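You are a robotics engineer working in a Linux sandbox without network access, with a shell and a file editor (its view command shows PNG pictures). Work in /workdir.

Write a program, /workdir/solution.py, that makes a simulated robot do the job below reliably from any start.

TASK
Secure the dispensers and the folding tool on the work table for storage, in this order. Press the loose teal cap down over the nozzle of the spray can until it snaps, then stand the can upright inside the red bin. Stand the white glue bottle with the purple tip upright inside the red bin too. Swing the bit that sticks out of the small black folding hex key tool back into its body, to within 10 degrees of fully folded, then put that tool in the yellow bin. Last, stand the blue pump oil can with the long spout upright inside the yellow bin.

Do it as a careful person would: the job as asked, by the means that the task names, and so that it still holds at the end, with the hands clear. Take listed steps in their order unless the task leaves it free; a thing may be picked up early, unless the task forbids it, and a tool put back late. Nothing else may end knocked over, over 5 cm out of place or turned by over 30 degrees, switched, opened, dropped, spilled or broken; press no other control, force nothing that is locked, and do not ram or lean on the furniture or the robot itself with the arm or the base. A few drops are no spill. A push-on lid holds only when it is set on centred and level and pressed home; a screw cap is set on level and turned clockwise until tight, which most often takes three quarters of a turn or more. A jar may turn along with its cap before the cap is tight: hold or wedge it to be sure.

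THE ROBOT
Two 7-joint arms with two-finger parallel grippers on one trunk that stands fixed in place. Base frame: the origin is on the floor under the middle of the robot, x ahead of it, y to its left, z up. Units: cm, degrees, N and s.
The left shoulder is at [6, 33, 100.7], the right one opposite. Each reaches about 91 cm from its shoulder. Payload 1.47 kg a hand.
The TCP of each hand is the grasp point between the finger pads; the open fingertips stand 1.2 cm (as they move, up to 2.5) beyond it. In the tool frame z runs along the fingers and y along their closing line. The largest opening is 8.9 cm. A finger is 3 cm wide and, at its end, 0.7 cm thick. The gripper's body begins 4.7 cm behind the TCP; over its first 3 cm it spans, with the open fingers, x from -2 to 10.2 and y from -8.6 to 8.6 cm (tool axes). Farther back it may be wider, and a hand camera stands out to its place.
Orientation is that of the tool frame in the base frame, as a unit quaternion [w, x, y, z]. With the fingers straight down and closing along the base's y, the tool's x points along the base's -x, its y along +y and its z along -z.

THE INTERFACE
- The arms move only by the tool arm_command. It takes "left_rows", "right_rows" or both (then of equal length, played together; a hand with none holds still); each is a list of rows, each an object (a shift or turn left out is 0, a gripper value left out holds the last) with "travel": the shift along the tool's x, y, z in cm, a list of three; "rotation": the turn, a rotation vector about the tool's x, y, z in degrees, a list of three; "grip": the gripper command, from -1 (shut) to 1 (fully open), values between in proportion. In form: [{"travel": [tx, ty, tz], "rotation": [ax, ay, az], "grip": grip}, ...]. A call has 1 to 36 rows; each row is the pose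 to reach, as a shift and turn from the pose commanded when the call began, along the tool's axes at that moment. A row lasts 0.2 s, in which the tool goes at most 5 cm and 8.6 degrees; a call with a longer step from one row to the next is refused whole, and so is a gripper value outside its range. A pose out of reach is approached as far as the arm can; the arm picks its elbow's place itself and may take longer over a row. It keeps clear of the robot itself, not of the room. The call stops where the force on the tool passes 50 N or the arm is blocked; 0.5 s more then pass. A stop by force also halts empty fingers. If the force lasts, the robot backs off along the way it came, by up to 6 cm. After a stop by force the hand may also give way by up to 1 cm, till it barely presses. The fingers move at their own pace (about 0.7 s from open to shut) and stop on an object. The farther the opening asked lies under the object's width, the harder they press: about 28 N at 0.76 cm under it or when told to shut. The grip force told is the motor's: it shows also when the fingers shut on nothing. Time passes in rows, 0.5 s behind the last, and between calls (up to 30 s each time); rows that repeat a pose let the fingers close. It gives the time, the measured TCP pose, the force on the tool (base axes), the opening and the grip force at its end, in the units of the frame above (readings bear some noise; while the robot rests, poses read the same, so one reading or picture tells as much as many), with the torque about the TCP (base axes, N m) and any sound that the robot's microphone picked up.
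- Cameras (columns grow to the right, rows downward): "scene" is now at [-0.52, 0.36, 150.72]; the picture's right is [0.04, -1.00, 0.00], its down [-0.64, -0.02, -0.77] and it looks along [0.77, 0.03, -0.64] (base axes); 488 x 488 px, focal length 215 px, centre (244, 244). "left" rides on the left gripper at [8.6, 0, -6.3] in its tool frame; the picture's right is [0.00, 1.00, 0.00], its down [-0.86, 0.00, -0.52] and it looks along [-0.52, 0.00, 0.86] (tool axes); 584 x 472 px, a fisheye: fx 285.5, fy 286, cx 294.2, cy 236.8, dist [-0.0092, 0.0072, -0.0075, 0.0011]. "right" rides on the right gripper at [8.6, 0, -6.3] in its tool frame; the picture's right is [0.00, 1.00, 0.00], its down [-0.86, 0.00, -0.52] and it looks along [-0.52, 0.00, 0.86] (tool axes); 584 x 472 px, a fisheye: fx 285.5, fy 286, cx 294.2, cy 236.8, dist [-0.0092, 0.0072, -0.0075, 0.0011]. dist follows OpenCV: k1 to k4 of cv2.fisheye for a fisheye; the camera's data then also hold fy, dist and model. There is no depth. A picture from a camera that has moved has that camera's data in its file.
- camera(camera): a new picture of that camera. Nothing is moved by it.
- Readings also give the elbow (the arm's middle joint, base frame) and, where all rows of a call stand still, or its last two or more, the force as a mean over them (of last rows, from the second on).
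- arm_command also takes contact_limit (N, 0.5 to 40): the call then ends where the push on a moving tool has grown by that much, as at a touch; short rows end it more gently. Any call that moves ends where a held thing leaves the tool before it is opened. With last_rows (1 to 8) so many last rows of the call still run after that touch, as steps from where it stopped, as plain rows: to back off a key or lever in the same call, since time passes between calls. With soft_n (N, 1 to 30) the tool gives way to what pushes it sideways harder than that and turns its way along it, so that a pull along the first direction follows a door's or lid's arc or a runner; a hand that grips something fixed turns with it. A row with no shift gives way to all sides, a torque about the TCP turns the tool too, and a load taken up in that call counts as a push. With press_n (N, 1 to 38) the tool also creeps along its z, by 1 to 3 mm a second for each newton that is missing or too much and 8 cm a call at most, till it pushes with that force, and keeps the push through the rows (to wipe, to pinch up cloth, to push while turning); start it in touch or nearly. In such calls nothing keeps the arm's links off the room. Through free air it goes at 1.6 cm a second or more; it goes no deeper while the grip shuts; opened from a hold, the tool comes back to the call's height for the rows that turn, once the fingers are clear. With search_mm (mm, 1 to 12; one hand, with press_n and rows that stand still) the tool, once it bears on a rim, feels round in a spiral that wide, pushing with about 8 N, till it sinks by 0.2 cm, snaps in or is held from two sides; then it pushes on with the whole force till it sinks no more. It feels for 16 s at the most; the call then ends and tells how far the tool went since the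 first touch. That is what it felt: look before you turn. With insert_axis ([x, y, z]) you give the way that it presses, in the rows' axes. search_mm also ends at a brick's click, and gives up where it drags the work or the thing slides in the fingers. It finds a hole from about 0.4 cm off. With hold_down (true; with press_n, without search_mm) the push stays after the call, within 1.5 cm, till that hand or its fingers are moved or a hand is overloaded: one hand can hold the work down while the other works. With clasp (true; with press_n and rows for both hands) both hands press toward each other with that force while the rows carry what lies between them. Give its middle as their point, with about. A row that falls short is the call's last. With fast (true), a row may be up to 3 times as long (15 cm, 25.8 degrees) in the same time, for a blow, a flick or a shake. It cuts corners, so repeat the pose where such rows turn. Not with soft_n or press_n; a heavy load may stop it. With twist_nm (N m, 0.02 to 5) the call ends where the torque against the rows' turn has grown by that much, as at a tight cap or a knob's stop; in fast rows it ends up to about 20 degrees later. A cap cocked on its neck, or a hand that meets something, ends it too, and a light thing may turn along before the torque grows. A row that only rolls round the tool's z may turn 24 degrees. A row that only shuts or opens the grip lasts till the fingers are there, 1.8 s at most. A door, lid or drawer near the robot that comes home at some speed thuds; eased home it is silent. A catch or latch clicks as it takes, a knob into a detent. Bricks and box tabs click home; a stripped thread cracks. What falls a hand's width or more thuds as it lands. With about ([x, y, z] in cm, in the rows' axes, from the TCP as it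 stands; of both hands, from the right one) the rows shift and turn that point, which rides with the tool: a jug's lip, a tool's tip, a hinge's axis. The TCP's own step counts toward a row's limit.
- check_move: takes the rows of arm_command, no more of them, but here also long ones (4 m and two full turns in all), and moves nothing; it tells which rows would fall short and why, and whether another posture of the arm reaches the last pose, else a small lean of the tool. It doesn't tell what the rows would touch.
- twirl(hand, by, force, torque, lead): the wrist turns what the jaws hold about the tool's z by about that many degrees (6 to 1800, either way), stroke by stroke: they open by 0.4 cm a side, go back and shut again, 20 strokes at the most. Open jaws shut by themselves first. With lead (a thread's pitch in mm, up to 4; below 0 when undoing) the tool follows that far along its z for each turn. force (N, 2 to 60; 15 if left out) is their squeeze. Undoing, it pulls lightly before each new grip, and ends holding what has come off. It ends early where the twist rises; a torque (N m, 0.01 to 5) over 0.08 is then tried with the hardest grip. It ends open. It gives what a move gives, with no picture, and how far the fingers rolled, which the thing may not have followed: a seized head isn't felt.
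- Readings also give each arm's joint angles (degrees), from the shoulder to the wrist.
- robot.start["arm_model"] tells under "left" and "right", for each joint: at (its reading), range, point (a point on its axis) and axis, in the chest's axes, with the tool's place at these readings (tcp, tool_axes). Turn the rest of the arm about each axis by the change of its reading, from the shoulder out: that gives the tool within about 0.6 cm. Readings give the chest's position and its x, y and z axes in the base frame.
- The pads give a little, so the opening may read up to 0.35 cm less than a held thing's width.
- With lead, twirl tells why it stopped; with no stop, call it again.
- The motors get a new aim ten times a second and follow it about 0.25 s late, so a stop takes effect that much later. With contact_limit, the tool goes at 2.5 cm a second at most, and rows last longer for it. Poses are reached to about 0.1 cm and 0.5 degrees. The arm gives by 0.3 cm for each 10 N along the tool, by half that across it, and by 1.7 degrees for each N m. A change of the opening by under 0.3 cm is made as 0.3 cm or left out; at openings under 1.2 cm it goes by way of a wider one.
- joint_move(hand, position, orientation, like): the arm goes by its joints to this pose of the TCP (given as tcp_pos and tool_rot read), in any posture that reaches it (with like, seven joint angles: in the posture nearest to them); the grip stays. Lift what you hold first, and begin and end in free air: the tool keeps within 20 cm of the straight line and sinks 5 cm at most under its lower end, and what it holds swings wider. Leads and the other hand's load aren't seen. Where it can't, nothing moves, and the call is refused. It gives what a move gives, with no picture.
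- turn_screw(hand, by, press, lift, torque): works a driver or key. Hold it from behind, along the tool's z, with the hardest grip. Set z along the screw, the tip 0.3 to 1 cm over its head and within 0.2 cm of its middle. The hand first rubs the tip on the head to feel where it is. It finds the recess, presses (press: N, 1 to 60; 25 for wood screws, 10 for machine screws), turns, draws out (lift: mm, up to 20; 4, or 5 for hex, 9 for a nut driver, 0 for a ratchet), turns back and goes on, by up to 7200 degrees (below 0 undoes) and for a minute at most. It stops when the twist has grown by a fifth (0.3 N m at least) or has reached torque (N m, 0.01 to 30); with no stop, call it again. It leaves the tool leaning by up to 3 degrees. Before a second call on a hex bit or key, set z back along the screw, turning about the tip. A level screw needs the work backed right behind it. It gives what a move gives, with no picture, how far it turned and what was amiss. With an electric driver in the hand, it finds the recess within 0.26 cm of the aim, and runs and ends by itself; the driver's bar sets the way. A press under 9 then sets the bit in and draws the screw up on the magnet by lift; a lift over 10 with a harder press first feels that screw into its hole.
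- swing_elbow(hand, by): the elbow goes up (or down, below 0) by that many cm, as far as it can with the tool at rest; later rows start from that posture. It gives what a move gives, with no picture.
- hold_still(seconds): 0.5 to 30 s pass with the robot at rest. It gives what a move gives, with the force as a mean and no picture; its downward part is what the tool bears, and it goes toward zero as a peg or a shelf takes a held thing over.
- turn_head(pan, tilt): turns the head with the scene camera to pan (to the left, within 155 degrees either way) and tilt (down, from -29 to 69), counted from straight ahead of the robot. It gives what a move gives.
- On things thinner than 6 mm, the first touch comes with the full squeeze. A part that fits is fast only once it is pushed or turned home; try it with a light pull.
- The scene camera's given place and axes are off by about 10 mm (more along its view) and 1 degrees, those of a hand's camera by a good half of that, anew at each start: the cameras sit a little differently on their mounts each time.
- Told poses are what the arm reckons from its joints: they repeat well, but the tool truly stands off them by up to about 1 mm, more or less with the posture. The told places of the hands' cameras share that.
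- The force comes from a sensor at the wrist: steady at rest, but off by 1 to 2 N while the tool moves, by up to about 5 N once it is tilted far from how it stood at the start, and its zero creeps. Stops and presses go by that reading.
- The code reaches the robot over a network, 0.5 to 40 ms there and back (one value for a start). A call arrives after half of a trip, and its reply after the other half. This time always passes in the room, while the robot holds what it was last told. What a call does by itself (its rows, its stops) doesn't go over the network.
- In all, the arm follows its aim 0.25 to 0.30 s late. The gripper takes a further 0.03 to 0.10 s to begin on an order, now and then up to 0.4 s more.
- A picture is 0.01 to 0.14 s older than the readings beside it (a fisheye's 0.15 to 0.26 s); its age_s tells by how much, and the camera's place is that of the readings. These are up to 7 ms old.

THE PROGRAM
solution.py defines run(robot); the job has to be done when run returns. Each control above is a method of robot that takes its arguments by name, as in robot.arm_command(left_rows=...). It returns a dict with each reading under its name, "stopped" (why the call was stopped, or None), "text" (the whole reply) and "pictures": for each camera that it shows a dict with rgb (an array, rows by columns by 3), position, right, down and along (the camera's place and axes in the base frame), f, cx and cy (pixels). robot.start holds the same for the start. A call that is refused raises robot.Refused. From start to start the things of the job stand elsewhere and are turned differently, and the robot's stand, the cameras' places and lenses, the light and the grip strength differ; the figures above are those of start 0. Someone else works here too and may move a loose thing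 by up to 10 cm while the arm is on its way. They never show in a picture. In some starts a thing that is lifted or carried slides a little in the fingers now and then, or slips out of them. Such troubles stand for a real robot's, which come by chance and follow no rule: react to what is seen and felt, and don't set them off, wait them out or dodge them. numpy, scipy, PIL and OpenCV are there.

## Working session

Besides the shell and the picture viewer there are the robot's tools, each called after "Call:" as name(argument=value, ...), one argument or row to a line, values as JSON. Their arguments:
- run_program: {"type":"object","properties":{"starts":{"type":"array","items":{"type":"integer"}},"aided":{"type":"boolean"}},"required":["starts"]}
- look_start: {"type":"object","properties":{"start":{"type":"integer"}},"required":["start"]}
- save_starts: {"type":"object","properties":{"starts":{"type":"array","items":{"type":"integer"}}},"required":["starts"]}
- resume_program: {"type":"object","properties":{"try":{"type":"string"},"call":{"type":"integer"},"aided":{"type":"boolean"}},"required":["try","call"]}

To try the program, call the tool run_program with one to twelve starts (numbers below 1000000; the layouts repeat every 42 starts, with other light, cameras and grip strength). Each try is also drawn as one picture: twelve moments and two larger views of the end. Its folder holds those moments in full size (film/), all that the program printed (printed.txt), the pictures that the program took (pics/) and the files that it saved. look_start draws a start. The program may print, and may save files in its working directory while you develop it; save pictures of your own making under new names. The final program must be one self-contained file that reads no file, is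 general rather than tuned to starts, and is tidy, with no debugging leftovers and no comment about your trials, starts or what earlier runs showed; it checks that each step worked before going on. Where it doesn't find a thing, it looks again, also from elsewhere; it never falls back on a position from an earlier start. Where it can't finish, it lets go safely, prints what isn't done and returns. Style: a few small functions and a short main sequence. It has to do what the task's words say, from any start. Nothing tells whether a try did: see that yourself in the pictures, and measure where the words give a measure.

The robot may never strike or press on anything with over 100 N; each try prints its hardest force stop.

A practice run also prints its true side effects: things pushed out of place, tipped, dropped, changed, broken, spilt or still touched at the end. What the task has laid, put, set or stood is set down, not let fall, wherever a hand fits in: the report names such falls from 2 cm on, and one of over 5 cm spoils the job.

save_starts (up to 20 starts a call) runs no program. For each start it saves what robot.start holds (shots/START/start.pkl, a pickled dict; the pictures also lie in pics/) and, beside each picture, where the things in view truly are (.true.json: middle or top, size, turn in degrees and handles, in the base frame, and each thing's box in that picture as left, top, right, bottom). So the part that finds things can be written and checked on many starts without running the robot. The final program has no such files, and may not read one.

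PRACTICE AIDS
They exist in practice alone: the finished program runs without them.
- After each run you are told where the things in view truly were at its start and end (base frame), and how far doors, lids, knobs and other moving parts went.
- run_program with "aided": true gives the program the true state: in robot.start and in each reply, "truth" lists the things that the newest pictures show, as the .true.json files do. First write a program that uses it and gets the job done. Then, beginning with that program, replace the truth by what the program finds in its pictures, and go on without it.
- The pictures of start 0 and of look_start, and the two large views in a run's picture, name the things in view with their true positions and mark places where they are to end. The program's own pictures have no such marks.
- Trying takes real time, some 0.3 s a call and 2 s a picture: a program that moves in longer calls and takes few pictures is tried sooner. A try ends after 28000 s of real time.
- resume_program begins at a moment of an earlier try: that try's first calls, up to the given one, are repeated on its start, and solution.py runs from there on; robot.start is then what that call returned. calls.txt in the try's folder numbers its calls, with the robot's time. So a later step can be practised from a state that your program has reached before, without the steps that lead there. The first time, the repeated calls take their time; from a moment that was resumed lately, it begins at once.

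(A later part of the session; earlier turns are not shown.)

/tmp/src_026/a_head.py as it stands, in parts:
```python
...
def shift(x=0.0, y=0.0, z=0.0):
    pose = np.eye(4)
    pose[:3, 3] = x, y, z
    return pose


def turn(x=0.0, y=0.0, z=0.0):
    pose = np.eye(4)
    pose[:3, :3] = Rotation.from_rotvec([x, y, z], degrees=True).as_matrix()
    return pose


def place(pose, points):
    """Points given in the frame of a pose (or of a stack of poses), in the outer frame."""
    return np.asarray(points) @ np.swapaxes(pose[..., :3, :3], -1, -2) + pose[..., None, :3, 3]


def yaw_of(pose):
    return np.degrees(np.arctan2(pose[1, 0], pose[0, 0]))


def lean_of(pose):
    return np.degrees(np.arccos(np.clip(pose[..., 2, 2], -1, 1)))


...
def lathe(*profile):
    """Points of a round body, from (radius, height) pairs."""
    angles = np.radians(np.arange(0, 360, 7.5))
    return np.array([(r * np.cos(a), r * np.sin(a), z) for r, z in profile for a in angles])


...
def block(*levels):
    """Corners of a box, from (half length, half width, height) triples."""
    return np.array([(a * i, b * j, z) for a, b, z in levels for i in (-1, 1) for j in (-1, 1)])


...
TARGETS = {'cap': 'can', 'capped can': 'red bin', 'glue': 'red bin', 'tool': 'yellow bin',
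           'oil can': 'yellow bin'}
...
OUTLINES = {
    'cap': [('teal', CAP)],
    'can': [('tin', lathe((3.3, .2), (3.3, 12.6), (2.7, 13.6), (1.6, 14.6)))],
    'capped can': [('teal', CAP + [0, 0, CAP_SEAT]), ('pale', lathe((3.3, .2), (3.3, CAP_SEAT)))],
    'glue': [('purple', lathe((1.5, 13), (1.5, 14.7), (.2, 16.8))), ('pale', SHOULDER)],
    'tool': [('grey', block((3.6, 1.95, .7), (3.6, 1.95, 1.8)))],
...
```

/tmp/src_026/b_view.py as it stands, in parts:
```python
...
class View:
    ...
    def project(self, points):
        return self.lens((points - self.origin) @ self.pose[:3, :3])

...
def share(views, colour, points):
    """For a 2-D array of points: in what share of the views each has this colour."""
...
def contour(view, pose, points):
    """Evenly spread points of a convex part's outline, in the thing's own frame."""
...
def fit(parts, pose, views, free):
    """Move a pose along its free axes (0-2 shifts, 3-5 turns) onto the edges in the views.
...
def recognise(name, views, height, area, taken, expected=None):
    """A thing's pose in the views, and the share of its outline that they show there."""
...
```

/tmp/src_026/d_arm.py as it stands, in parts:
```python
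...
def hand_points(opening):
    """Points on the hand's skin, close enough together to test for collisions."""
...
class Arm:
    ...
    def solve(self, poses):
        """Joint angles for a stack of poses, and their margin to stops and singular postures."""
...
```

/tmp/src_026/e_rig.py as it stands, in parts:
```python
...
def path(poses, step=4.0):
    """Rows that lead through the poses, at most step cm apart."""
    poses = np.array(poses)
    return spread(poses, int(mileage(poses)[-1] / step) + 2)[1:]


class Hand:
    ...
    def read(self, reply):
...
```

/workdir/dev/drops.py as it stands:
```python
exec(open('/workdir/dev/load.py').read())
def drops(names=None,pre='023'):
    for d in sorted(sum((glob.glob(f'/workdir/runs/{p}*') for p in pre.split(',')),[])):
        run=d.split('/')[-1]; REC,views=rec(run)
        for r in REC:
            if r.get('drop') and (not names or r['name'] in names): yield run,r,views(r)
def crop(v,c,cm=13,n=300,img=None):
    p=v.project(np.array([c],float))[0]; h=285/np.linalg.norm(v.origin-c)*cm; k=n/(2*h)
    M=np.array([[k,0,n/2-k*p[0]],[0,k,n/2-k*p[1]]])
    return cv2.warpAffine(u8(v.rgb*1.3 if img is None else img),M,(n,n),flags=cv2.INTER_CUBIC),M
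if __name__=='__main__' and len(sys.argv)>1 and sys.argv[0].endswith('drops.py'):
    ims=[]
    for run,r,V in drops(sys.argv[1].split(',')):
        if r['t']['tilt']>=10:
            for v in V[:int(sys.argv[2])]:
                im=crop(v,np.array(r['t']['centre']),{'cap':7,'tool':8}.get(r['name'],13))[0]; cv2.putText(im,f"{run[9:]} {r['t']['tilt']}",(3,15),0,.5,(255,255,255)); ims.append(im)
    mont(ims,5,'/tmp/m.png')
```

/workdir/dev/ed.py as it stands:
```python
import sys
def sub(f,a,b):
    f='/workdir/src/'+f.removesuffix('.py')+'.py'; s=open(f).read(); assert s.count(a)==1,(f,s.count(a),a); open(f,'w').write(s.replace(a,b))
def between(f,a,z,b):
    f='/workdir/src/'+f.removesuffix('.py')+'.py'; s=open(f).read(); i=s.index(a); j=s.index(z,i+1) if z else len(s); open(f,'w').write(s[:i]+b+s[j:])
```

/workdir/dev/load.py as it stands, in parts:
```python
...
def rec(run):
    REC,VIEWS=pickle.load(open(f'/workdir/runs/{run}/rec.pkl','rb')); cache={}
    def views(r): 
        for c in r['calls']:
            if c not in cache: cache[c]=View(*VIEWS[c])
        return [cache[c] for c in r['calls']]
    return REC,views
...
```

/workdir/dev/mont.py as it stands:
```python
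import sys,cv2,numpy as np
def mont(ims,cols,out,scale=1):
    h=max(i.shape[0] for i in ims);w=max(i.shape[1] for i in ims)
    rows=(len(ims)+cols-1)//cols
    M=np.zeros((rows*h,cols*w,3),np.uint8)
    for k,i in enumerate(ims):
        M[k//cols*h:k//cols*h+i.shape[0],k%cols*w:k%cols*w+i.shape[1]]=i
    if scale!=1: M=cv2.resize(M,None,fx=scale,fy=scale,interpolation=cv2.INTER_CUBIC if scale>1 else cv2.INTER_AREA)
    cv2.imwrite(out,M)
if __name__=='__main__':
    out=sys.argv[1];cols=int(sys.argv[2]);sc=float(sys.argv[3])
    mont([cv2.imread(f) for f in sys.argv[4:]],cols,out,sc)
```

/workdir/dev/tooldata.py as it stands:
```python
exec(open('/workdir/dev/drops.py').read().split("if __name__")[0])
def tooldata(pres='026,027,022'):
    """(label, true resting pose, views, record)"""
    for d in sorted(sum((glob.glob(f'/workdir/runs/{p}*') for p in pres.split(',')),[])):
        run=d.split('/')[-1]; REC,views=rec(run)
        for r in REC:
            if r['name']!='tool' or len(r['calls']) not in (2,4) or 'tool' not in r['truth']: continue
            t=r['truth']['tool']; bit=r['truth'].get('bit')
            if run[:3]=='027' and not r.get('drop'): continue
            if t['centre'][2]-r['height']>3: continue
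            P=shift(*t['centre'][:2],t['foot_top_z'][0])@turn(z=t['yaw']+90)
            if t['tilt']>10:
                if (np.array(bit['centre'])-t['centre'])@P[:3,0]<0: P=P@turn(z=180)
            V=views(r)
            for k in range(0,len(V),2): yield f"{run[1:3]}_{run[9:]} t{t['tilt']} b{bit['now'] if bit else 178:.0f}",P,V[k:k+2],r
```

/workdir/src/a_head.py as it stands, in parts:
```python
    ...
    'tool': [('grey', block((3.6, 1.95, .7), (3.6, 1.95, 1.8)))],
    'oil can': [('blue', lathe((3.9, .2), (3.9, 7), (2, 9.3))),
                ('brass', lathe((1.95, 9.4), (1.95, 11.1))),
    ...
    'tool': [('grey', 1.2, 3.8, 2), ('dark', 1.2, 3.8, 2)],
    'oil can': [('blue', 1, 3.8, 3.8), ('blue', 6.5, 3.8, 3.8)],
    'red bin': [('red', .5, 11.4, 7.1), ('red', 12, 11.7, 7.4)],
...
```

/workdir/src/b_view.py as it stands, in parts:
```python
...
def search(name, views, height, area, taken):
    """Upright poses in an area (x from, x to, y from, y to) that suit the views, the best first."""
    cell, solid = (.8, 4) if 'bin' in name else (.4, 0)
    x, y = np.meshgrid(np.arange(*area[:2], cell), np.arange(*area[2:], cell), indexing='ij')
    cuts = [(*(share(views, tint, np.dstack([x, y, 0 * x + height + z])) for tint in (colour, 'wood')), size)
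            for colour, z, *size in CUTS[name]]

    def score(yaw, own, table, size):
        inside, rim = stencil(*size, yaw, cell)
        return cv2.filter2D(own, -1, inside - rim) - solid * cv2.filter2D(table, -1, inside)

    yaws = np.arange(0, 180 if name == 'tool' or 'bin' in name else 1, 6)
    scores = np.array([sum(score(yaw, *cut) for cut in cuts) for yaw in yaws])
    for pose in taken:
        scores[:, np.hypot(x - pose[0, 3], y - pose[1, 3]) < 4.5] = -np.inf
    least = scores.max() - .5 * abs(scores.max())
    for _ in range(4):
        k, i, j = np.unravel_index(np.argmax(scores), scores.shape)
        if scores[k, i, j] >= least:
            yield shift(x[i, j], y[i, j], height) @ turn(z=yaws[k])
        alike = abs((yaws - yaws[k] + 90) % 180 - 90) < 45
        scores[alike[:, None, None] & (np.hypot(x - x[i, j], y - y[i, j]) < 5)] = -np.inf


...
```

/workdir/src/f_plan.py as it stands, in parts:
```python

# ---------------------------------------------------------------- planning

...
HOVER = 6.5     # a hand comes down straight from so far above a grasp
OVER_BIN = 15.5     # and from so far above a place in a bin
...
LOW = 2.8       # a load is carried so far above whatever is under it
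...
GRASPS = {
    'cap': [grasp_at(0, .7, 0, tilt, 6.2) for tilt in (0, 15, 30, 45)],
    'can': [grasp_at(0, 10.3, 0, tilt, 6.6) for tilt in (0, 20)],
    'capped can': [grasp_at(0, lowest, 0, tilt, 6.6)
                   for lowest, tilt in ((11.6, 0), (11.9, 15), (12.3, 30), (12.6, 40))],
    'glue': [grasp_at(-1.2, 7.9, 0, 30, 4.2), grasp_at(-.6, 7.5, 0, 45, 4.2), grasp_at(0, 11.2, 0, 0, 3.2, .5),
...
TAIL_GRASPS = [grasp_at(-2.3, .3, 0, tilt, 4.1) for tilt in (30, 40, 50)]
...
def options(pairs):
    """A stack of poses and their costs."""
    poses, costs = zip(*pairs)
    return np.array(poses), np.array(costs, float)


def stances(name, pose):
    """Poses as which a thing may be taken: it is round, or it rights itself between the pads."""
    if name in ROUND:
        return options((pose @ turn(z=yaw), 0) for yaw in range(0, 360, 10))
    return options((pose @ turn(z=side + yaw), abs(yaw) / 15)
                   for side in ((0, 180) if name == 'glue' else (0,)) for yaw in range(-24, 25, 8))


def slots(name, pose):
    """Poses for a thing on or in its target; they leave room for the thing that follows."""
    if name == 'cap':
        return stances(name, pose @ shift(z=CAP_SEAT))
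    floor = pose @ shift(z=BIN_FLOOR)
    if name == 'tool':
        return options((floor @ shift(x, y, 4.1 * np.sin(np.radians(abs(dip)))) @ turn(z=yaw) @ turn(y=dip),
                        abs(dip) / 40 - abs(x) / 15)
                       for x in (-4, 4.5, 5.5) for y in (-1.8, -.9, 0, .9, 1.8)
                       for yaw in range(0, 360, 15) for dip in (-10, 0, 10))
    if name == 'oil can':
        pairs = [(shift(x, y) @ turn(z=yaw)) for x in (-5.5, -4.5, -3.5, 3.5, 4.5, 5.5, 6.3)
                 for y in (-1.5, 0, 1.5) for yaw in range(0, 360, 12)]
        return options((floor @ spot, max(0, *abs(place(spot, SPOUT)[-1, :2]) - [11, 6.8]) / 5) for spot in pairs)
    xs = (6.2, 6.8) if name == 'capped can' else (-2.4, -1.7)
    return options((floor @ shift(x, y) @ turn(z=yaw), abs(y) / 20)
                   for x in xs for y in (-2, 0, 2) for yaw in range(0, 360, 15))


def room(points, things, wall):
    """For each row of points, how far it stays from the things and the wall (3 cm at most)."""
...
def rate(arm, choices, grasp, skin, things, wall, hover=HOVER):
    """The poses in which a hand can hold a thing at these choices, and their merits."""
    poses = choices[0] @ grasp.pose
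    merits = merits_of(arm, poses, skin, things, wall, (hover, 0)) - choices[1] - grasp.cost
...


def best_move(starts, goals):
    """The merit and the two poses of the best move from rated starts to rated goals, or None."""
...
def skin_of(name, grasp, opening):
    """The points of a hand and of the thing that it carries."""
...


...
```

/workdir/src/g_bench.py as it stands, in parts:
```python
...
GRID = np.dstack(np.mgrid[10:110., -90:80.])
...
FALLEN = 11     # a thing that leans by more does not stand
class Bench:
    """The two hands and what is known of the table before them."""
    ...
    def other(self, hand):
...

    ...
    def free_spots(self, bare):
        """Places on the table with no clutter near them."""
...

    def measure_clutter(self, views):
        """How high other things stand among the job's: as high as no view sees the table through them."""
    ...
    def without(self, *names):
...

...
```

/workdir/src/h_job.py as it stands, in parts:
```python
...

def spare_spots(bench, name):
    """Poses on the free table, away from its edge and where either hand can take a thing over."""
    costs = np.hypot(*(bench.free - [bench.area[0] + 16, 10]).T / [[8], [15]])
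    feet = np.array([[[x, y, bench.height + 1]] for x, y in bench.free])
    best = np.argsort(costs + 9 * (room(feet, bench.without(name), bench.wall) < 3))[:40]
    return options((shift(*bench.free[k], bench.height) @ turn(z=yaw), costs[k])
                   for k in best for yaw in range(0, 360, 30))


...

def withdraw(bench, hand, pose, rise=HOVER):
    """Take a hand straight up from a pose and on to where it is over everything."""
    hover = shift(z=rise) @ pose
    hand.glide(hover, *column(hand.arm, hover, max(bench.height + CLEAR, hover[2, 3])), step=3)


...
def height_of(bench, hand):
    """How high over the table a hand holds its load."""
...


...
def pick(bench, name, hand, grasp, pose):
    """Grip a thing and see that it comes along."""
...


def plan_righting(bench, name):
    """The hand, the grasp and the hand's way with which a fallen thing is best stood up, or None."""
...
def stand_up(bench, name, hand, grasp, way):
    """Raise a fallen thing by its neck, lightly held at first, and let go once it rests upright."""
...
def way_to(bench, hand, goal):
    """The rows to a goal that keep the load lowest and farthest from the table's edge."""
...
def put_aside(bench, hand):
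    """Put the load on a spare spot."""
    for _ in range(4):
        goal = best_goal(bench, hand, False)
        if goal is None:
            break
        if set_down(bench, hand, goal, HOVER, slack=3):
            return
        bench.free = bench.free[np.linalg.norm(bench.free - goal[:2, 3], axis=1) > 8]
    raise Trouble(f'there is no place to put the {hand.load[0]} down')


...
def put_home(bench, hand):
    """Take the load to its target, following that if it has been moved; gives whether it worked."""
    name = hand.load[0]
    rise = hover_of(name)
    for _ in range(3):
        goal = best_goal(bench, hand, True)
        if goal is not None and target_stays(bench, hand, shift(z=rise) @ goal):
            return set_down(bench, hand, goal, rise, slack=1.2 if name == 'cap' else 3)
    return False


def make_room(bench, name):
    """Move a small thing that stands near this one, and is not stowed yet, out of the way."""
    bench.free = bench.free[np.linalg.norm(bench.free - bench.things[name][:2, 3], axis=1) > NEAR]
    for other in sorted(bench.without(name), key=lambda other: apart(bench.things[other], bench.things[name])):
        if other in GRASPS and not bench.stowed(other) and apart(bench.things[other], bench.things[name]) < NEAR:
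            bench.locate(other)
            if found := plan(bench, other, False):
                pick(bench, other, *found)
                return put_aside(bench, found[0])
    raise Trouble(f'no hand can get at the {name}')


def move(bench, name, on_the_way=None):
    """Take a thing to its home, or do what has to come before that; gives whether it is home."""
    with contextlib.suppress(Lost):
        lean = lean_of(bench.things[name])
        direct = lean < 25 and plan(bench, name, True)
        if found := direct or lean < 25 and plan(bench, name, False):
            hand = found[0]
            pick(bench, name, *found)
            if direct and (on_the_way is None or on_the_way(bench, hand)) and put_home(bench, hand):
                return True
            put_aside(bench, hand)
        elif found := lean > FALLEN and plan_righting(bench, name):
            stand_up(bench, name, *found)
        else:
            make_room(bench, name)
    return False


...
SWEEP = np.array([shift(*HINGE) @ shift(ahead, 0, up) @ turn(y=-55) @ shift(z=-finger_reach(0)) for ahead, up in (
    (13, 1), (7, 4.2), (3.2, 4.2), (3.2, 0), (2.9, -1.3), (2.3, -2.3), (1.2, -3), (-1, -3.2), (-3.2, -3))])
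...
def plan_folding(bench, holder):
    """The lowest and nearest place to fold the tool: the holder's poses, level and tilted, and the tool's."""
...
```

```bash
cd /workdir; cat > /tmp/e.py <<'EOF'
exec(open('/workdir/dev/ed.py').read())
between('h_job','def spare_spots(bench, name):','def withdraw(','''def spare_spots(bench, name, hand):
    """Poses on the free table, away from its edge and where either hand can take a thing over."""
    costs = np.hypot(*(bench.free - [bench.area[0] + 16, 10]).T / [[8], [15]])
    feet = np.array([[[x, y, bench.height + 1]] for x, y in bench.free])
    best = np.argsort(costs + 9 * (room(feet, bench.without(name), bench.wall) < 3))[:40]
    return options((shift(*bench.free[k], bench.height) @ turn(z=yaw), costs[k])
                   for k in best for yaw in range(0, 360, 30))


def folding_spots(bench, name, hand):
    """Those of them in which the tool's hinge points toward the other hand."""
    poses, costs = spare_spots(bench, name, hand)
    toward = -hand.arm.sign * poses[:, 1, 0] > .8
    return poses[toward], costs[toward]


def homes(bench, name, hand):
    return slots(name, bench.things[TARGETS[name]])


def hover_of(name):
    return HOVER if name == 'cap' else OVER_BIN


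def goals(bench, name, hand, grasp, spots):
    """Rated poses of a hand that puts a thing on one of a kind of spots."""
    around = bench.without(name, 'can') if spots is homes else bench.without(name)
    return rate(hand.arm, spots(bench, name, hand), grasp, skin_of(name, grasp, grasp.width + 1), around,
                bench.wall, hover_of(name))


def best_goal(bench, hand, spots):
    """The pose in which a hand had best put its load down, or None."""
    move = best_move(options([(hand.pose, 0)]), goals(bench, hand.load[0], hand, hand.load[1], spots))
    return move and move[2]


def plan(bench, name, spots, grasps=None):
    """The hand, the grasp and the hand's pose with which a thing can be taken to a spot, or None."""
    plans = []
    for hand, grasp in itertools.product(bench.hands, grasps or GRASPS[name]):
        starts = rate(hand.arm, stances(name, bench.things[name]), grasp, hand_points(grasp.width + 2),
                      bench.without(name), bench.wall)
        if len(starts[0]) and (move := best_move(starts, goals(bench, name, hand, grasp, spots))):
            plans.append((move[0], hand, grasp, move[1]))
    return max(plans, key=lambda found: found[0])[1:] if plans else None


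''')
sub('h_job','goal = best_goal(bench, hand, False)','goal = best_goal(bench, hand, spare_spots)')
sub('h_job','goal = best_goal(bench, hand, True)','goal = best_goal(bench, hand, homes)')
sub('h_job','plan(bench, other, False)','plan(bench, other, spare_spots)')
between('h_job','def move(bench','# ------------------------------------------------------------','''def rearrange(bench, name):
    """Bring a thing that no hand can take where it has to go into a better state or place."""
    lean = lean_of(bench.things[name])
    if found := lean < 25 and plan(bench, name, spare_spots):
        pick(bench, name, *found)
        put_aside(bench, found[0])
    elif found := lean > FALLEN and plan_righting(bench, name):
        stand_up(bench, name, *found)
    else:
        make_room(bench, name)


def move(bench, name):
    """Take a thing to its home, or do what has to come before that; gives whether it is home."""
    with contextlib.suppress(Lost):
        if found := lean_of(bench.things[name]) < 25 and plan(bench, name, homes):
            pick(bench, name, *found)
            if put_home(bench, found[0]):
                return True
            put_aside(bench, found[0])
        else:
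            rearrange(bench, name)
    return False


''')
EOF
python /tmp/e.py; cat dev/x.py | head -20
cat > dev/t_fold.py <<'EOF'
exec(open('/workdir/dev/load.py').read())
class R: start=pickle.load(open('/workdir/shots/1/start.pkl','rb'))
import os
up=int(sys.argv[1])
for run in sys.argv[2:]:
    REC,views=rec(run); r=REC[0]; b=Bench(R); b.height=H=r['height']; b.area=r['area']; b.wall=b.area[2]-7; b.things={r['name']:r['pose'] for r in REC[:7]}
    f=f'/tmp/clut_{run}.pkl'
    if not os.path.exists(f):
        V=views(r); x,y=GRID.transpose(2,0,1); pickle.dump((b.measure_clutter(V),b.free_spots(share(V,'wood',np.dstack([x,y,0*x+H]))>.35)),open(f,'wb'))
    b.clutter,b.free=pickle.load(open(f,'rb'))
    T=b.things; del T['cap'],T['can']; T['capped can']=T['red bin']@shift(6.5); T['glue']=T['red bin']@shift(-2); b.upturned=bool(up)
    p=plan(b,'tool',folding_spots,TAIL_GRASPS if up else None)
    if not p:
        print(run,'no plan',T['tool'][:2,3],round(yaw_of(T['tool'])),end=' -> '); h,g,pose=plan(b,'tool',spare_spots); h.load='tool',g; h.pose=pose
        T['tool']=best_goal(b,h,spare_spots)@np.linalg.inv(g.pose); p=plan(b,'tool',folding_spots,TAIL_GRASPS if up else None)
        print(T['tool'][:2,3],round(yaw_of(T['tool'])))
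        if not p: continue
    h,g,pose=p; h.load='tool',g; h.pose=shift(z=LOW)@pose; t=time.time()
    level,hold,frame=plan_folding(b,h); t=time.time()-t; o=b.other(h)
    r0=way_to(b,h,level); z0=max(height_of(b,type('H',(),dict(pose=p,load=h.load))) for p in r0); m0=h.arm.solve(r0)[1].min(); h.pose=level
    rows=way_to(b,h,hold); z=[height_of(b,type('H',(),dict(pose=p,load=h.load))) for p in rows]; m1=h.arm.solve(rows)[1].min()
    h.pose=hold; end=best_goal(b,h,spare_spots); rows2=way_to(b,h,shift(z=LOW)@end); T['tool']=end@np.linalg.inv(g.pose); p2=plan(b,'tool',homes)
    print(run[4:],h.side[0],f"g x{g.pose[0,3]:.1f} phi {np.degrees(np.arcsin(-g.pose[0,2])):.0f} | rows {len(r0)} z {z0:.0f} m {m0:.0f} | at {frame[0,3]-b.area[0]:.0f},{frame[1,3]:.0f} low {z[-1]:.0f} max {max(z):.0f} pitch {np.degrees(np.arcsin(frame[2,0])):.0f} yaw {np.degrees(np.arctan2(-frame[0,1],frame[1,1])):.0f} tilts {180-lean_of(hold):.0f} {180-lean_of(frame@SWEEP[0]):.0f} m {h.arm.solve(hold[None])[1][0]:.0f} {o.arm.solve(frame@SWEEP)[1].min():.0f} rows {len(rows)} m {m1:.0f} | rows {len(rows2)} m {h.arm.solve(rows2)[1].min():.0f} {t:.0f}s home {p2 and p2[0].side}",flush=True)
EOF
R=$(ls runs | grep -E '^026'); (time python dev/t_fold.py 0 $R) > /tmp/o0 2>&1 & python dev/t_fold.py 1 $R > /tmp/o1 2>&1; wait; cat /tmp/o0 /tmp/o1
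```

```text
# experiment harness: loads the source pieces
import glob,pickle,sys,time
for _f in sorted(glob.glob('/workdir/src/*.py')): exec(compile(open(_f).read(),_f,'exec'))
np.set_printoptions(precision=2,suppress=True,linewidth=150)
sys.path.insert(0,'/workdir/dev')
def truthpose(AT):
    T={}
    for t in AT:
        if 'centre' not in t or 'yaw' not in t: continue
        c=t['centre']; P=shift(c[0],c[1],t['foot_top_z'][0])@turn(z=t['yaw']); n=t['name']
        if n=='parts bin': T['yellow bin' if c[1]>20 else 'red bin']=P@turn(z=-90)
        if n=='lid': T['cap']=P
        if n=='contact cleaner can': T['can']=P
        if n=='glue bottle': T['glue']=P
        if n=='oil can': T['oil can']=P@shift(2.9)
        if n=='folding hex key tool': T['tool']=P@turn(z=90)
    return T
def say(h,tag=''):
    r=h.reply; print(tag,h.side,h.pose[:3,3],'F',h.force,'w',h.opening,'gf',r[h.side+'_grip_force'],'q',np.round(r[h.side+'_joint angles']),r['stopped'],[l for l in r['text'].split('\n') if 'ound' in l or 'lick' in l])
def at(p,R):
start0 l g x-0.7 phi -0 | rows 19 z 7 m 25 | at 16,8 low 18 max 19 pitch 60 yaw -108 tilts 64 63 m 18 17 rows 14 m 18 | rows 13 m 30 3s home left
start14 l g x-0.7 phi 30 | rows 25 z 6 m 7 | at 16,16 low 12 max 12 pitch 75 yaw -105 tilts 45 50 m 43 9 rows 14 m 41 | rows 14 m 37 3s home left
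start17 l g x-0.7 phi 30 | rows 38 z 8 m -5 | at 23,8 low 8 max 8 pitch 75 yaw -104 tilts 47 48 m 44 22 rows 16 m 21 | rows 21 m 30 3s home left
start18 l g x-0.7 phi 30 | rows 35 z 21 m 2 | at 23,8 low 10 max 10 pitch 60 yaw -87 tilts 36 63 m 53 28 rows 14 m 20 | rows 13 m 38 3s home left
start19 l g x-0.7 phi 10 | rows 37 z 16 m 20 | at 23,16 low 13 max 15 pitch 60 yaw -78 tilts 55 63 m 33 14 rows 13 m 32 | rows 13 m 19 4s home left
start20 l g x-0.7 phi 10 | rows 11 z 3 m 25 | at 23,8 low 12 max 12 pitch 75 yaw -91 tilts 67 48 m 36 24 rows 14 m 36 | rows 16 m 30 3s home left
start21 l g x-0.7 phi 30 | rows 26 z 4 m 8 | at 9,16 low 5 max 13 pitch 75 yaw -119 tilts 47 48 m 15 10 rows 16 m 10 | rows 17 m 11 2s home left
start22 l g x-0.7 phi -10 | rows 22 z 16 m 19 | at 16,16 low 14 max 14 pitch 60 yaw -102 tilts 74 63 m 34 14 rows 13 m 31 | rows 12 m 34 3s home left
start23 l g x-0.7 phi 20 | rows 23 z 3 m 17 | at 9,16 low 9 max 14 pitch 75 yaw -119 tilts 57 48 m 36 10 rows 16 m 34 | rows 14 m 37 3s home left
start24 l g x-0.7 phi 20 | rows 32 z 7 m 4 | at 16,16 low 15 max 15 pitch 60 yaw -105 tilts 40 65 m 39 14 rows 11 m 39 | rows 12 m 38 3s home left

real	1m33.871s
user	1m29.509s
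sys	0m8.082s
026_start0 no plan [71.6  17.22] 123 -> [70. 12.] 120
026_start14 no plan [72.34 10.74] 104 -> [67. 12.] 90
start17 l g x-2.3 phi -30 | rows 28 z 19 m 6 | at 23,-0 low 10 max 10 pitch 0 yaw 90 tilts 30 55 m 26 29 rows 3 m 26 | rows 10 m 20 3s home left
start18 r g x-2.3 phi -30 | rows 8 z 7 m 6 | at 23,16 low 13 max 13 pitch 15 yaw -60 tilts 45 40 m 17 18 rows 6 m 16 | rows 6 m 17 2s home left
start19 l g x-2.3 phi -30 | rows 20 z 21 m 2 | at 23,0 low 16 max 16 pitch 0 yaw 105 tilts 30 55 m 31 35 rows 3 m 31 | rows 11 m 32 3s home left
026_start20 no plan [66.16 15.19] 180 -> [64. 15.] 180
026_start21 no plan [69.45  9.38] 110 -> [70.  9.] 90
start22 l g x-2.3 phi -40 | rows 27 z 19 m 4 | at 9,17 low 10 max 10 pitch 30 yaw 105 tilts 70 25 m 25 10 rows 7 m 25 | rows 8 m 28 2s home left
026_start23 no plan [68.94 13.29] 133 -> [67.  9.] 120
start24 r g x-2.3 phi -30 | rows 7 z 5 m 17 | at 16,15 low 12 max 12 pitch 15 yaw -90 tilts 45 40 m 18 50 rows 6 m 17 | rows 6 m 20 1s home left
```

```bash
cd /workdir; cat > dev/t_tool.py <<'EOF'
exec(open('/workdir/dev/tooldata.py').read())
import pickle
D=[]
for lab,P,V,r in tooldata('026,027,022,023'):
    D.append((lab,P,[(v.args if hasattr(v,'args') else None) for v in V],r))
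    H=r['height']; area=np.array([P[0,3]-12,P[0,3]+12,P[1,3]-12,P[1,3]+12])
    pose,q=recognise('tool',V,P[2,3],area,[])
    EDGE=shift(0,1.25,2.05)@turn(x=90)
    fits=[fit(OUTLINES['tool'],g@shift(y=dy)@EDGE,V,(0,2,4)) for g in (pose,) for dy in (-1.5,0,1.5)]
    pe,qe=max(fits,key=lambda f:f[1])
    c=place(pe,[(0,0,1.25)])[0]
    print(lab.ljust(24),f"flat q {q:.2f} err {(pose-P)[:2,3]} yaw {(yaw_of(pose)-yaw_of(P)+180)%360-180:.0f} | edge q {qe:.2f} err {c[:2]-P[:2,3]} yaw {(yaw_of(pe)-yaw_of(P)+90)%180-90:.0f}",flush=True)
EOF
time python dev/t_tool.py 2>&1 | awk '!/ t0 /||NR%4==0'
```

```text
22_1 t1 b178             flat q 0.83 err [-0.07  0.38] yaw -2 | edge q 0.55 err [ 1.11 -0.32] yaw -3
22_1 t1 b176             flat q 0.80 err [ 0.08 -0.06] yaw 6 | edge q 0.58 err [-0.81  0.19] yaw -8
22_1 t1 b176             flat q 0.83 err [0.05 0.22] yaw -2 | edge q 0.60 err [-0.68  0.22] yaw -13
22_1 t1 b176             flat q 0.79 err [0.09 0.03] yaw -1 | edge q 0.50 err [0.88 0.38] yaw -2
22_1 t1 b176             flat q 0.80 err [-0.11 -0.1 ] yaw 2 | edge q 0.52 err [0.88 0.37] yaw -2
22_1 t1 b176             flat q 0.81 err [-0.1  -0.06] yaw 3 | edge q 0.45 err [0.87 0.33] yaw -1
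22_1 t1 b176             flat q 0.81 err [-0.12 -0.07] yaw 2 | edge q 0.48 err [0.87 0.31] yaw -2
22_1 t1 b176             flat q 0.83 err [-0.17 -0.03] yaw 2 | edge q 0.48 err [-0.1  -0.05] yaw -21
22_1 t1 b176             flat q 0.81 err [-0.1  -0.07] yaw 3 | edge q 0.55 err [0.83 0.28] yaw -4
22_1 t1 b176             flat q 0.82 err [-0.1  -0.11] yaw 3 | edge q 0.46 err [0.7  0.27] yaw -6
22_1 t1 b176             flat q 0.78 err [-0.11  0.01] yaw 3 | edge q 0.47 err [0.82 0.44] yaw -1
22_12 t1 b178            flat q 0.79 err [0.12 0.16] yaw -1 | edge q 0.59 err [-0.56 -0.76] yaw -1
22_12 t1 b0              flat q 0.83 err [-0.    0.23] yaw 180 | edge q 0.54 err [1.46 0.28] yaw 0
22_13 t1 b178            flat q 0.81 err [-0.04  0.03] yaw 1 | edge q 0.55 err [1.1  0.52] yaw 1
22_13 t1 b0              flat q 0.85 err [0.07 0.07] yaw 0 | edge q 0.52 err [ 1.06 -0.74] yaw 1
22_15 t1 b178            flat q 0.86 err [-0.2   0.25] yaw -0 | edge q 0.57 err [ 1.02 -0.24] yaw -5
22_15 t1 b0              flat q 0.87 err [-0.31 -0.04] yaw -0 | edge q 0.52 err [-0.41  1.28] yaw -2
22_2 t1 b178             flat q 0.84 err [0.16 0.05] yaw -1 | edge q 0.50 err [0.8  0.38] yaw 1
22_2 t1 b176             flat q 0.77 err [-0.04 -0.1 ] yaw 0 | edge q 0.49 err [0.86 0.24] yaw 0
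22_2 t1 b2               flat q 0.87 err [0.02 0.15] yaw 180 | edge q 0.53 err [1.32 0.53] yaw 1
22_6 t1 b178             flat q 0.86 err [0.06 0.19] yaw 1 | edge q 0.59 err [0.15 1.07] yaw -6
22_6 t1 b0               flat q 0.86 err [-0.05 -0.04] yaw 180 | edge q 0.55 err [1.35 0.47] yaw -1
22_6 t1 b0               flat q 0.62 err [ 0.09 -0.13] yaw 0 | edge q 0.40 err [-1.2  -0.73] yaw 1
22_6 t1 b0               flat q 0.59 err [ 0.09 -0.12] yaw 180 | edge q 0.35 err [-1.34 -0.06] yaw 1
22_6 t1 b0               flat q 0.60 err [ 0.09 -0.14] yaw 180 | edge q 0.40 err [-1.33 -0.11] yaw 2
22_6 t1 b0               flat q 0.59 err [ 0.1  -0.15] yaw 180 | edge q 0.36 err [ 1.02 -0.24] yaw -1
22_6 t1 b0               flat q 0.61 err [ 0.09 -0.14] yaw 180 | edge q 0.39 err [-1.33 -0.12] yaw 1
22_6 t1 b0               flat q 0.60 err [ 0.09 -0.14] yaw 180 | edge q 0.37 err [-1.34 -0.1 ] yaw 2
22_6 t1 b0               flat q 0.60 err [ 0.09 -0.12] yaw -0 | edge q 0.40 err [-1.33 -0.17] yaw 2
22_6 t1 b0               flat q 0.58 err [ 0.09 -0.13] yaw 180 | edge q 0.37 err [-1.34 -0.13] yaw 2
22_6 t1 b0               flat q 0.58 err [ 0.09 -0.13] yaw 180 | edge q 0.38 err [-1.32 -0.17] yaw 2
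22_7 t1 b178             flat q 0.85 err [0.12 0.19] yaw -0 | edge q 0.58 err [ 1.5  -0.02] yaw -0
22_7 t1 b1               flat q 0.77 err [-0.09 -0.04] yaw 0 | edge q 0.51 err [0.28 1.13] yaw -3
23_10 t1 b178            flat q 0.87 err [-0.12  0.2 ] yaw 1 | edge q 0.62 err [-0.69  0.83] yaw 5
23_10 t1 b175            flat q 0.80 err [-0.06  0.14] yaw 1 | edge q 0.62 err [-0.07  1.03] yaw 6
23_10 t1 b175            flat q 0.76 err [-0.03  0.19] yaw 1 | edge q 0.58 err [ 0.23 -0.69] yaw -0
23_10 t1 b169            flat q 0.79 err [0.02 0.11] yaw 2 | edge q 0.61 err [0.18 1.16] yaw 9
23_11 t1 b178            flat q 0.85 err [0.24 0.36] yaw 0 | edge q 0.64 err [0.83 0.9 ] yaw -5
23_11 t90 b155           flat q 0.46 err [ 0.17 -0.  ] yaw -123 | edge q 0.68 err [0.05 0.19] yaw 71
23_12 t1 b178            flat q 0.81 err [0.1  0.14] yaw -0 | edge q 0.61 err [-0.5  -0.75] yaw 0
23_12 t1 b170            flat q 0.68 err [-0.04  0.27] yaw -180 | edge q 0.56 err [ 0.29 -0.94] yaw 1
23_12 t1 b170            flat q 0.67 err [-0.02  0.21] yaw -178 | edge q 0.59 err [ 0.1  -1.03] yaw 2
23_3 t1 b178             flat q 0.81 err [0.03 0.08] yaw 0 | edge q 0.60 err [-0.39 -0.8 ] yaw -1
23_3 t1 b176             flat q 0.82 err [-0.   0.1] yaw -1 | edge q 0.60 err [0.64 0.86] yaw -3
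23_3 t1 b176             flat q 0.86 err [0.01 0.08] yaw -1 | edge q 0.61 err [0.59 0.84] yaw -2
23_4 t1 b178             flat q 0.79 err [-0.03  0.11] yaw 1 | edge q 0.51 err [-1.   -0.46] yaw 1
23_4 t1 b172             flat q 0.82 err [0.03 0.27] yaw 1 | edge q 0.62 err [1.03 1.  ] yaw 3
23_4 t1 b172             flat q 0.81 err [-0.01  0.19] yaw 0 | edge q 0.61 err [0.88 0.86] yaw -3
23_4 t1 b179             flat q 0.83 err [-0.03  0.23] yaw 2 | edge q 0.63 err [1.19 0.21] yaw -2
23_5 t1 b178             flat q 0.86 err [-0.05  0.24] yaw -1 | edge q 0.56 err [0.89 0.62] yaw 3
23_5 t1 b170             flat q 0.79 err [-0.05  0.22] yaw 0 | edge q 0.57 err [0.96 0.56] yaw -2
23_5 t1 b170             flat q 0.83 err [-0.07  0.2 ] yaw -1 | edge q 0.58 err [0.8 0.6] yaw 2
23_8 t1 b178             flat q 0.81 err [-0.05  0.2 ] yaw 0 | edge q 0.52 err [-1.02  0.23] yaw 3
23_8 t179 b180           flat q 0.86 err [ 0.04 -0.07] yaw -0 | edge q 0.61 err [ 0.71 -0.96] yaw 0
23_9 t1 b178             flat q 0.81 err [0.09 0.22] yaw 0 | edge q 0.53 err [-1.07  0.61] yaw -1
23_9 t1 b176             flat q 0.83 err [-0.07  0.14] yaw 1 | edge q 0.55 err [ 0.81 -0.48] yaw 4
23_9 t1 b176             flat q 0.85 err [-0.02  0.22] yaw 1 | edge q 0.57 err [-0.83  0.86] yaw -4
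23_9 t1 b177             flat q 0.86 err [-0.14  0.11] yaw 1 | edge q 0.59 err [-1.07  0.7 ] yaw -3
26_0 t1 b178             flat q 0.79 err [0.05 0.22] yaw -1 | edge q 0.61 err [-0.99 -0.46] yaw 0
26_0 t1 b0               flat q 0.80 err [-0.19  0.08] yaw 180 | edge q 0.52 err [-0.83  1.24] yaw 0
26_14 t1 b178            flat q 0.81 err [0.11 0.18] yaw -3 | edge q 0.56 err [0.96 0.25] yaw 1
26_17 t1 b178            flat q 0.81 err [-0.15  0.19] yaw 1 | edge q 0.57 err [-0.99  0.69] yaw 4
26_17 t1 b0              flat q 0.85 err [0.02 0.16] yaw -179 | edge q 0.54 err [0.31 1.37] yaw -2
26_18 t1 b178            flat q 0.84 err [0.16 0.04] yaw -2 | edge q 0.56 err [0.91 0.1 ] yaw 4
26_18 t1 b0              flat q 0.82 err [ 0.13 -0.27] yaw 1 | edge q 0.54 err [1.32 0.46] yaw 1
26_19 t1 b178            flat q 0.84 err [-0.15  0.18] yaw 1 | edge q 0.59 err [-0.64  1.11] yaw 1
26_19 t1 b0              flat q 0.87 err [-0.18  0.05] yaw 1 | edge q 0.61 err [-0.21 -1.22] yaw 4
26_20 t1 b178            flat q 0.86 err [0.1  0.03] yaw 1 | edge q 0.62 err [ 0.13 -0.98] yaw 2
26_20 t1 b0              flat q 0.84 err [0.07 0.09] yaw 180 | edge q 0.53 err [1.49 0.07] yaw -0
26_21 t1 b178            flat q 0.88 err [0.18 0.11] yaw -0 | edge q 0.56 err [-0.86 -0.26] yaw 1
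26_21 t1 b170            flat q 0.87 err [0.19 0.11] yaw -1 | edge q 0.58 err [1.14 0.55] yaw -3
26_21 t1 b176            flat q 0.88 err [0.21 0.03] yaw -0 | edge q 0.54 err [-0.77 -0.42] yaw 2
26_21 t90 b10            flat q 0.45 err [ -7.84 -13.02] yaw 90 | edge q 0.38 err [ -8.08 -13.51] yaw -77
26_21 t90 b10            flat q 0.45 err [ -7.84 -13.02] yaw 90 | edge q 0.38 err [ -8.08 -13.51] yaw -77
26_21 t90 b10            flat q 0.45 err [-0.23 -0.91] yaw 104 | edge q 0.75 err [0.02 0.16] yaw -79
26_21 t90 b10            flat q 0.35 err [-0.38 -1.66] yaw 73 | edge q 0.27 err [-0.11 -1.93] yaw 71
26_21 t90 b10            flat q 0.35 err [-0.38 -1.66] yaw 73 | edge q 0.27 err [-0.11 -1.93] yaw 71
26_21 t90 b10            flat q 0.57 err [-0.1  -4.99] yaw 110 | edge q 0.52 err [-0.03 -4.42] yaw -68
26_23 t1 b178            flat q 0.74 err [0.26 0.18] yaw -2 | edge q 0.57 err [-0.54 -0.48] yaw -1
26_23 t1 b0              flat q 0.82 err [-0.01  0.08] yaw -180 | edge q 0.49 err [-1.24 -0.06] yaw 0
26_24 t1 b178            flat q 0.84 err [0.02 0.24] yaw -1 | edge q 0.54 err [ 1.24 -0.35] yaw -4
26_24 t1 b0              flat q 0.84 err [ 0.08 -0.03] yaw 0 | edge q 0.54 err [-1.28 -0.13] yaw -0
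27_10 t1 b175            flat q 0.86 err [0.25 0.1 ] yaw 0 | edge q 0.49 err [1.07 0.18] yaw 3
27_10 t1 b175            flat q 0.77 err [0.27 0.22] yaw -1 | edge q 0.46 err [ 1.05 -0.16] yaw -3
27_10 t1 b175            flat q 0.82 err [-0.05  0.25] yaw -1 | edge q 0.53 err [ 0.83 -0.59] yaw -1
27_10 t1 b175            flat q 0.69 err [-0.1   0.07] yaw 1 | edge q 0.49 err [0.06 0.35] yaw -21
27_18 t179 b178          flat q 0.86 err [-0.05  0.06] yaw -1 | edge q 0.62 err [-0.66  1.17] yaw 3
27_18 t179 b178          flat q 0.83 err [-0.04  0.22] yaw 0 | edge q 0.54 err [ 0.51 -0.77] yaw -4
27_18 t179 b141          flat q 0.80 err [ 0.14 -0.03] yaw -1 | edge q 0.63 err [-0.08  1.23] yaw 4
27_18 t179 b141          flat q 0.69 err [ 0.19 -0.04] yaw -1 | edge q 0.54 err [-0.06  1.12] yaw -0
27_18 t90 b144           flat q 0.41 err [-0.12 -0.03] yaw -156 | edge q 0.76 err [0.09 0.16] yaw 45
27_18 t90 b144           flat q 0.49 err [ 0.73 -0.24] yaw 45 | edge q 0.67 err [-0.14 -0.43] yaw 46
27_19 t1 b172            flat q 0.82 err [-0.13  0.11] yaw -1 | edge q 0.58 err [ 0.54 -0.72] yaw -2
27_19 t1 b172            flat q 0.84 err [-0.12  0.18] yaw -0 | edge q 0.56 err [-0.76  0.98] yaw 2
27_19 t1 b173            flat q 0.86 err [-0.18  0.25] yaw 0 | edge q 0.58 err [-0.7   1.18] yaw 2
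27_19 t1 b173            flat q 0.76 err [-0.2   0.22] yaw 0 | edge q 0.56 err [-0.76  1.25] yaw 0
27_19 t90 b179           flat q 0.42 err [-6.97  1.53] yaw -151 | edge q 0.35 err [-7.16 -0.45] yaw 28
27_19 t90 b179           flat q 0.38 err [ 0.77 -0.33] yaw 59 | edge q 0.54 err [-0.29  0.17] yaw 57
27_3 t90 b180            flat q 0.42 err [-0.34 -0.05] yaw 42 | edge q 0.68 err [-0.08  0.22] yaw 65
27_3 t90 b180            flat q 0.46 err [-0.4  -0.45] yaw 63 | edge q 0.64 err [-0.12  0.09] yaw 65
27_4 t1 b180             flat q 0.81 err [0.01 0.37] yaw -1 | edge q 0.53 err [-1.3   0.31] yaw 1
27_4 t1 b180             flat q 0.71 err [-0.13  0.37] yaw 0 | edge q 0.50 err [0.73 0.36] yaw -10
27_4 t179 b180           flat q 0.85 err [-0.04  0.21] yaw 0 | edge q 0.58 err [ 1.11 -0.69] yaw 1
27_4 t179 b180           flat q 0.84 err [-0.02  0.12] yaw -1 | edge q 0.56 err [ 1.04 -0.39] yaw 1
27_4 t179 b168           flat q 0.86 err [-0.13  0.05] yaw 0 | edge q 0.55 err [1.01 0.56] yaw 4
27_4 t179 b168           flat q 0.81 err [-0.14  0.08] yaw 1 | edge q 0.52 err [-1.13 -0.34] yaw -0
27_9 t179 b176           flat q 0.85 err [ 0.01 -0.05] yaw 0 | edge q 0.62 err [-1.18 -0.46] yaw 4
27_9 t179 b176           flat q 0.84 err [ 0.12 -0.09] yaw 1 | edge q 0.54 err [-1.13 -0.22] yaw 3
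real	0m28.160s
user	0m26.478s
sys	0m1.108s
```

```bash
cd /workdir; cat > /tmp/e.py <<'EOF'
exec(open('/workdir/dev/ed.py').read())
sub('a_head',"""    'oil can': [('blue', lathe((3.9, .2),""","""    'tool on edge': [('grey', block((3.7, .95, .2), (3.7, .95, 3.9)))],
    'oil can': [('blue', lathe((3.9, .2),""")
sub('a_head',"""    'oil can': [('blue', 1, 3.8""","""    'tool on edge': [('grey', 1, 3.8, 1.1), ('grey', 3.4, 3.8, 1.1)],
    'oil can': [('blue', 1, 3.8""")
sub('b_view',"180 if name == 'tool' or 'bin' in name else 1","180 if 'tool' in name or 'bin' in name else 1")
sub('b_view',"""    if name == 'tool':
        return bit_sign""","""    if 'tool' in name:
        return bit_sign""")
EOF
python /tmp/e.py
cat > dev/t_tool.py <<'EOF'
exec(open('/workdir/dev/tooldata.py').read())
ims=[]
for k,(lab,P,V,r) in enumerate(tooldata('026,027,022,023')):
    if ' t90' not in lab and k%5: continue
    H=r['height']; area=np.array([P[0,3]-12,P[0,3]+12,P[1,3]-12,P[1,3]+12])
    pose,q=recognise('tool',V,P[2,3],area,[])
    pe,qe=recognise('tool on edge',V,P[2,3],area,[])
    print(lab.ljust(24),f"flat q {q:.2f} err {(pose-P)[:2,3]} | edge q {qe:.2f} err {(pe-P)[:2,3]} yaw {yaw_of(pe)%180:.0f}",flush=True)
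    if ' t90' in lab:
        for v in V:
            im=u8(v.rgb); c=v.project(P[:3,3][None]+[0,0,2])[0].astype(int)
            for p in v.project(place(pe,contour(v,pe,OUTLINES['tool on edge'][0][1])))[::3]: cv2.circle(im,tuple(p.round().astype(int)),0,(0,255,0))
            im=cv2.copyMakeBorder(im,60,60,60,60,0); m=cv2.copyMakeBorder(u8(v.masks['grey']),60,60,60,60,0)
            c=np.clip(c,0,[584,472])
            ims+= [cv2.resize(x[c[1]:c[1]+120,c[0]:c[0]+120],None,fx=1.5,fy=1.5) for x in (im,m)]
while len(ims)%8: ims.append(0*ims[0])
cv2.imwrite('/tmp/m.png',np.vstack([np.hstack(ims[k:k+8]) for k in range(0,len(ims),8)]))
EOF
time python dev/t_tool.py 2>&1
```

```text
22_1 t1 b178             flat q 0.83 err [-0.07  0.38] | edge q 0.50 err [0.09 0.13] yaw 52
22_1 t1 b176             flat q 0.81 err [-0.1  -0.06] | edge q 0.61 err [12.61  1.27] yaw 78
22_1 t1 b176             flat q 0.78 err [-0.11  0.01] | edge q 0.58 err [12.6   1.26] yaw 77
22_15 t1 b178            flat q 0.86 err [-0.2   0.25] | edge q 0.53 err [-0.11  0.09] yaw 43
22_6 t1 b178             flat q 0.86 err [0.06 0.19] | edge q 0.56 err [ 0.14 -0.05] yaw 165
22_6 t1 b0               flat q 0.59 err [ 0.1  -0.15] | edge q 0.39 err [ 0.51 -0.23] yaw 130
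22_6 t1 b0               flat q 0.58 err [ 0.09 -0.13] | edge q 0.49 err [1.35 2.24] yaw 25
23_10 t1 b175            flat q 0.76 err [-0.03  0.19] | edge q 0.53 err [-0.18  0.14] yaw 17
23_11 t90 b155           flat q 0.46 err [ 0.17 -0.  ] | edge q 0.83 err [0.15 0.22] yaw 44
23_12 t1 b170            flat q 0.68 err [-0.04  0.27] | edge q 0.50 err [-0.1   0.13] yaw 170
23_4 t1 b178             flat q 0.79 err [-0.03  0.11] | edge q 0.65 err [-4.48 -7.12] yaw 90
23_5 t1 b170             flat q 0.79 err [-0.05  0.22] | edge q 0.50 err [-0.1   0.24] yaw 83
23_9 t1 b176             flat q 0.83 err [-0.07  0.14] | edge q 0.47 err [ 0.06 -0.01] yaw 35
26_14 t1 b178            flat q 0.81 err [0.11 0.18] | edge q 0.48 err [-0.03  0.14] yaw 83
26_19 t1 b178            flat q 0.84 err [-0.15  0.18] | edge q 0.57 err [0.06 0.17] yaw 10
26_21 t1 b170            flat q 0.87 err [0.19 0.11] | edge q 0.49 err [ 0.2  -0.03] yaw 128
26_21 t90 b10            flat q 0.45 err [ -7.84 -13.02] | edge q 0.67 err [ 0.   -0.08] yaw 165
26_21 t90 b10            flat q 0.45 err [ -7.84 -13.02] | edge q 0.67 err [ 0.   -0.08] yaw 165
26_21 t90 b10            flat q 0.45 err [-0.23 -0.91] | edge q 0.76 err [ 0.02 -0.08] yaw 169
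26_21 t90 b10            flat q 0.35 err [-0.38 -1.66] | edge q 0.40 err [ 0.42 -1.44] yaw 147
26_21 t90 b10            flat q 0.35 err [-0.38 -1.66] | edge q 0.40 err [ 0.42 -1.44] yaw 147
26_21 t90 b10            flat q 0.57 err [-0.1  -4.99] | edge q 0.51 err [-0.47 -2.97] yaw 108
26_24 t1 b178            flat q 0.84 err [0.02 0.24] | edge q 0.49 err [-0.08 -0.07] yaw 41
27_10 t1 b175            flat q 0.69 err [-0.1   0.07] | edge q 0.45 err [ 0.   -0.02] yaw 35
27_18 t90 b144           flat q 0.41 err [-0.12 -0.03] | edge q 0.80 err [-0.02  0.04] yaw 125
27_18 t90 b144           flat q 0.49 err [ 0.73 -0.24] | edge q 0.80 err [ 0.12 -0.26] yaw 126
27_19 t1 b173            flat q 0.76 err [-0.2   0.22] | edge q 0.45 err [11.96 12.47] yaw 78
27_19 t90 b179           flat q 0.42 err [-6.97  1.53] | edge q 0.85 err [-0.12  0.  ] yaw 70
27_19 t90 b179           flat q 0.38 err [ 0.77 -0.33] | edge q 0.87 err [-0.11  0.07] yaw 70
27_3 t90 b180            flat q 0.42 err [-0.34 -0.05] | edge q 0.68 err [-0.09 -0.15] yaw 162
27_3 t90 b180            flat q 0.46 err [-0.4  -0.45] | edge q 0.75 err [-0.15 -0.18] yaw 163
27_4 t1 b180             flat q 0.81 err [0.01 0.37] | edge q 0.45 err [-0.04  0.31] yaw 118
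27_4 t179 b168           flat q 0.81 err [-0.14  0.08] | edge q 0.49 err [-0.   -0.02] yaw 136
real	0m13.752s
user	0m13.316s
sys	0m0.648s
```

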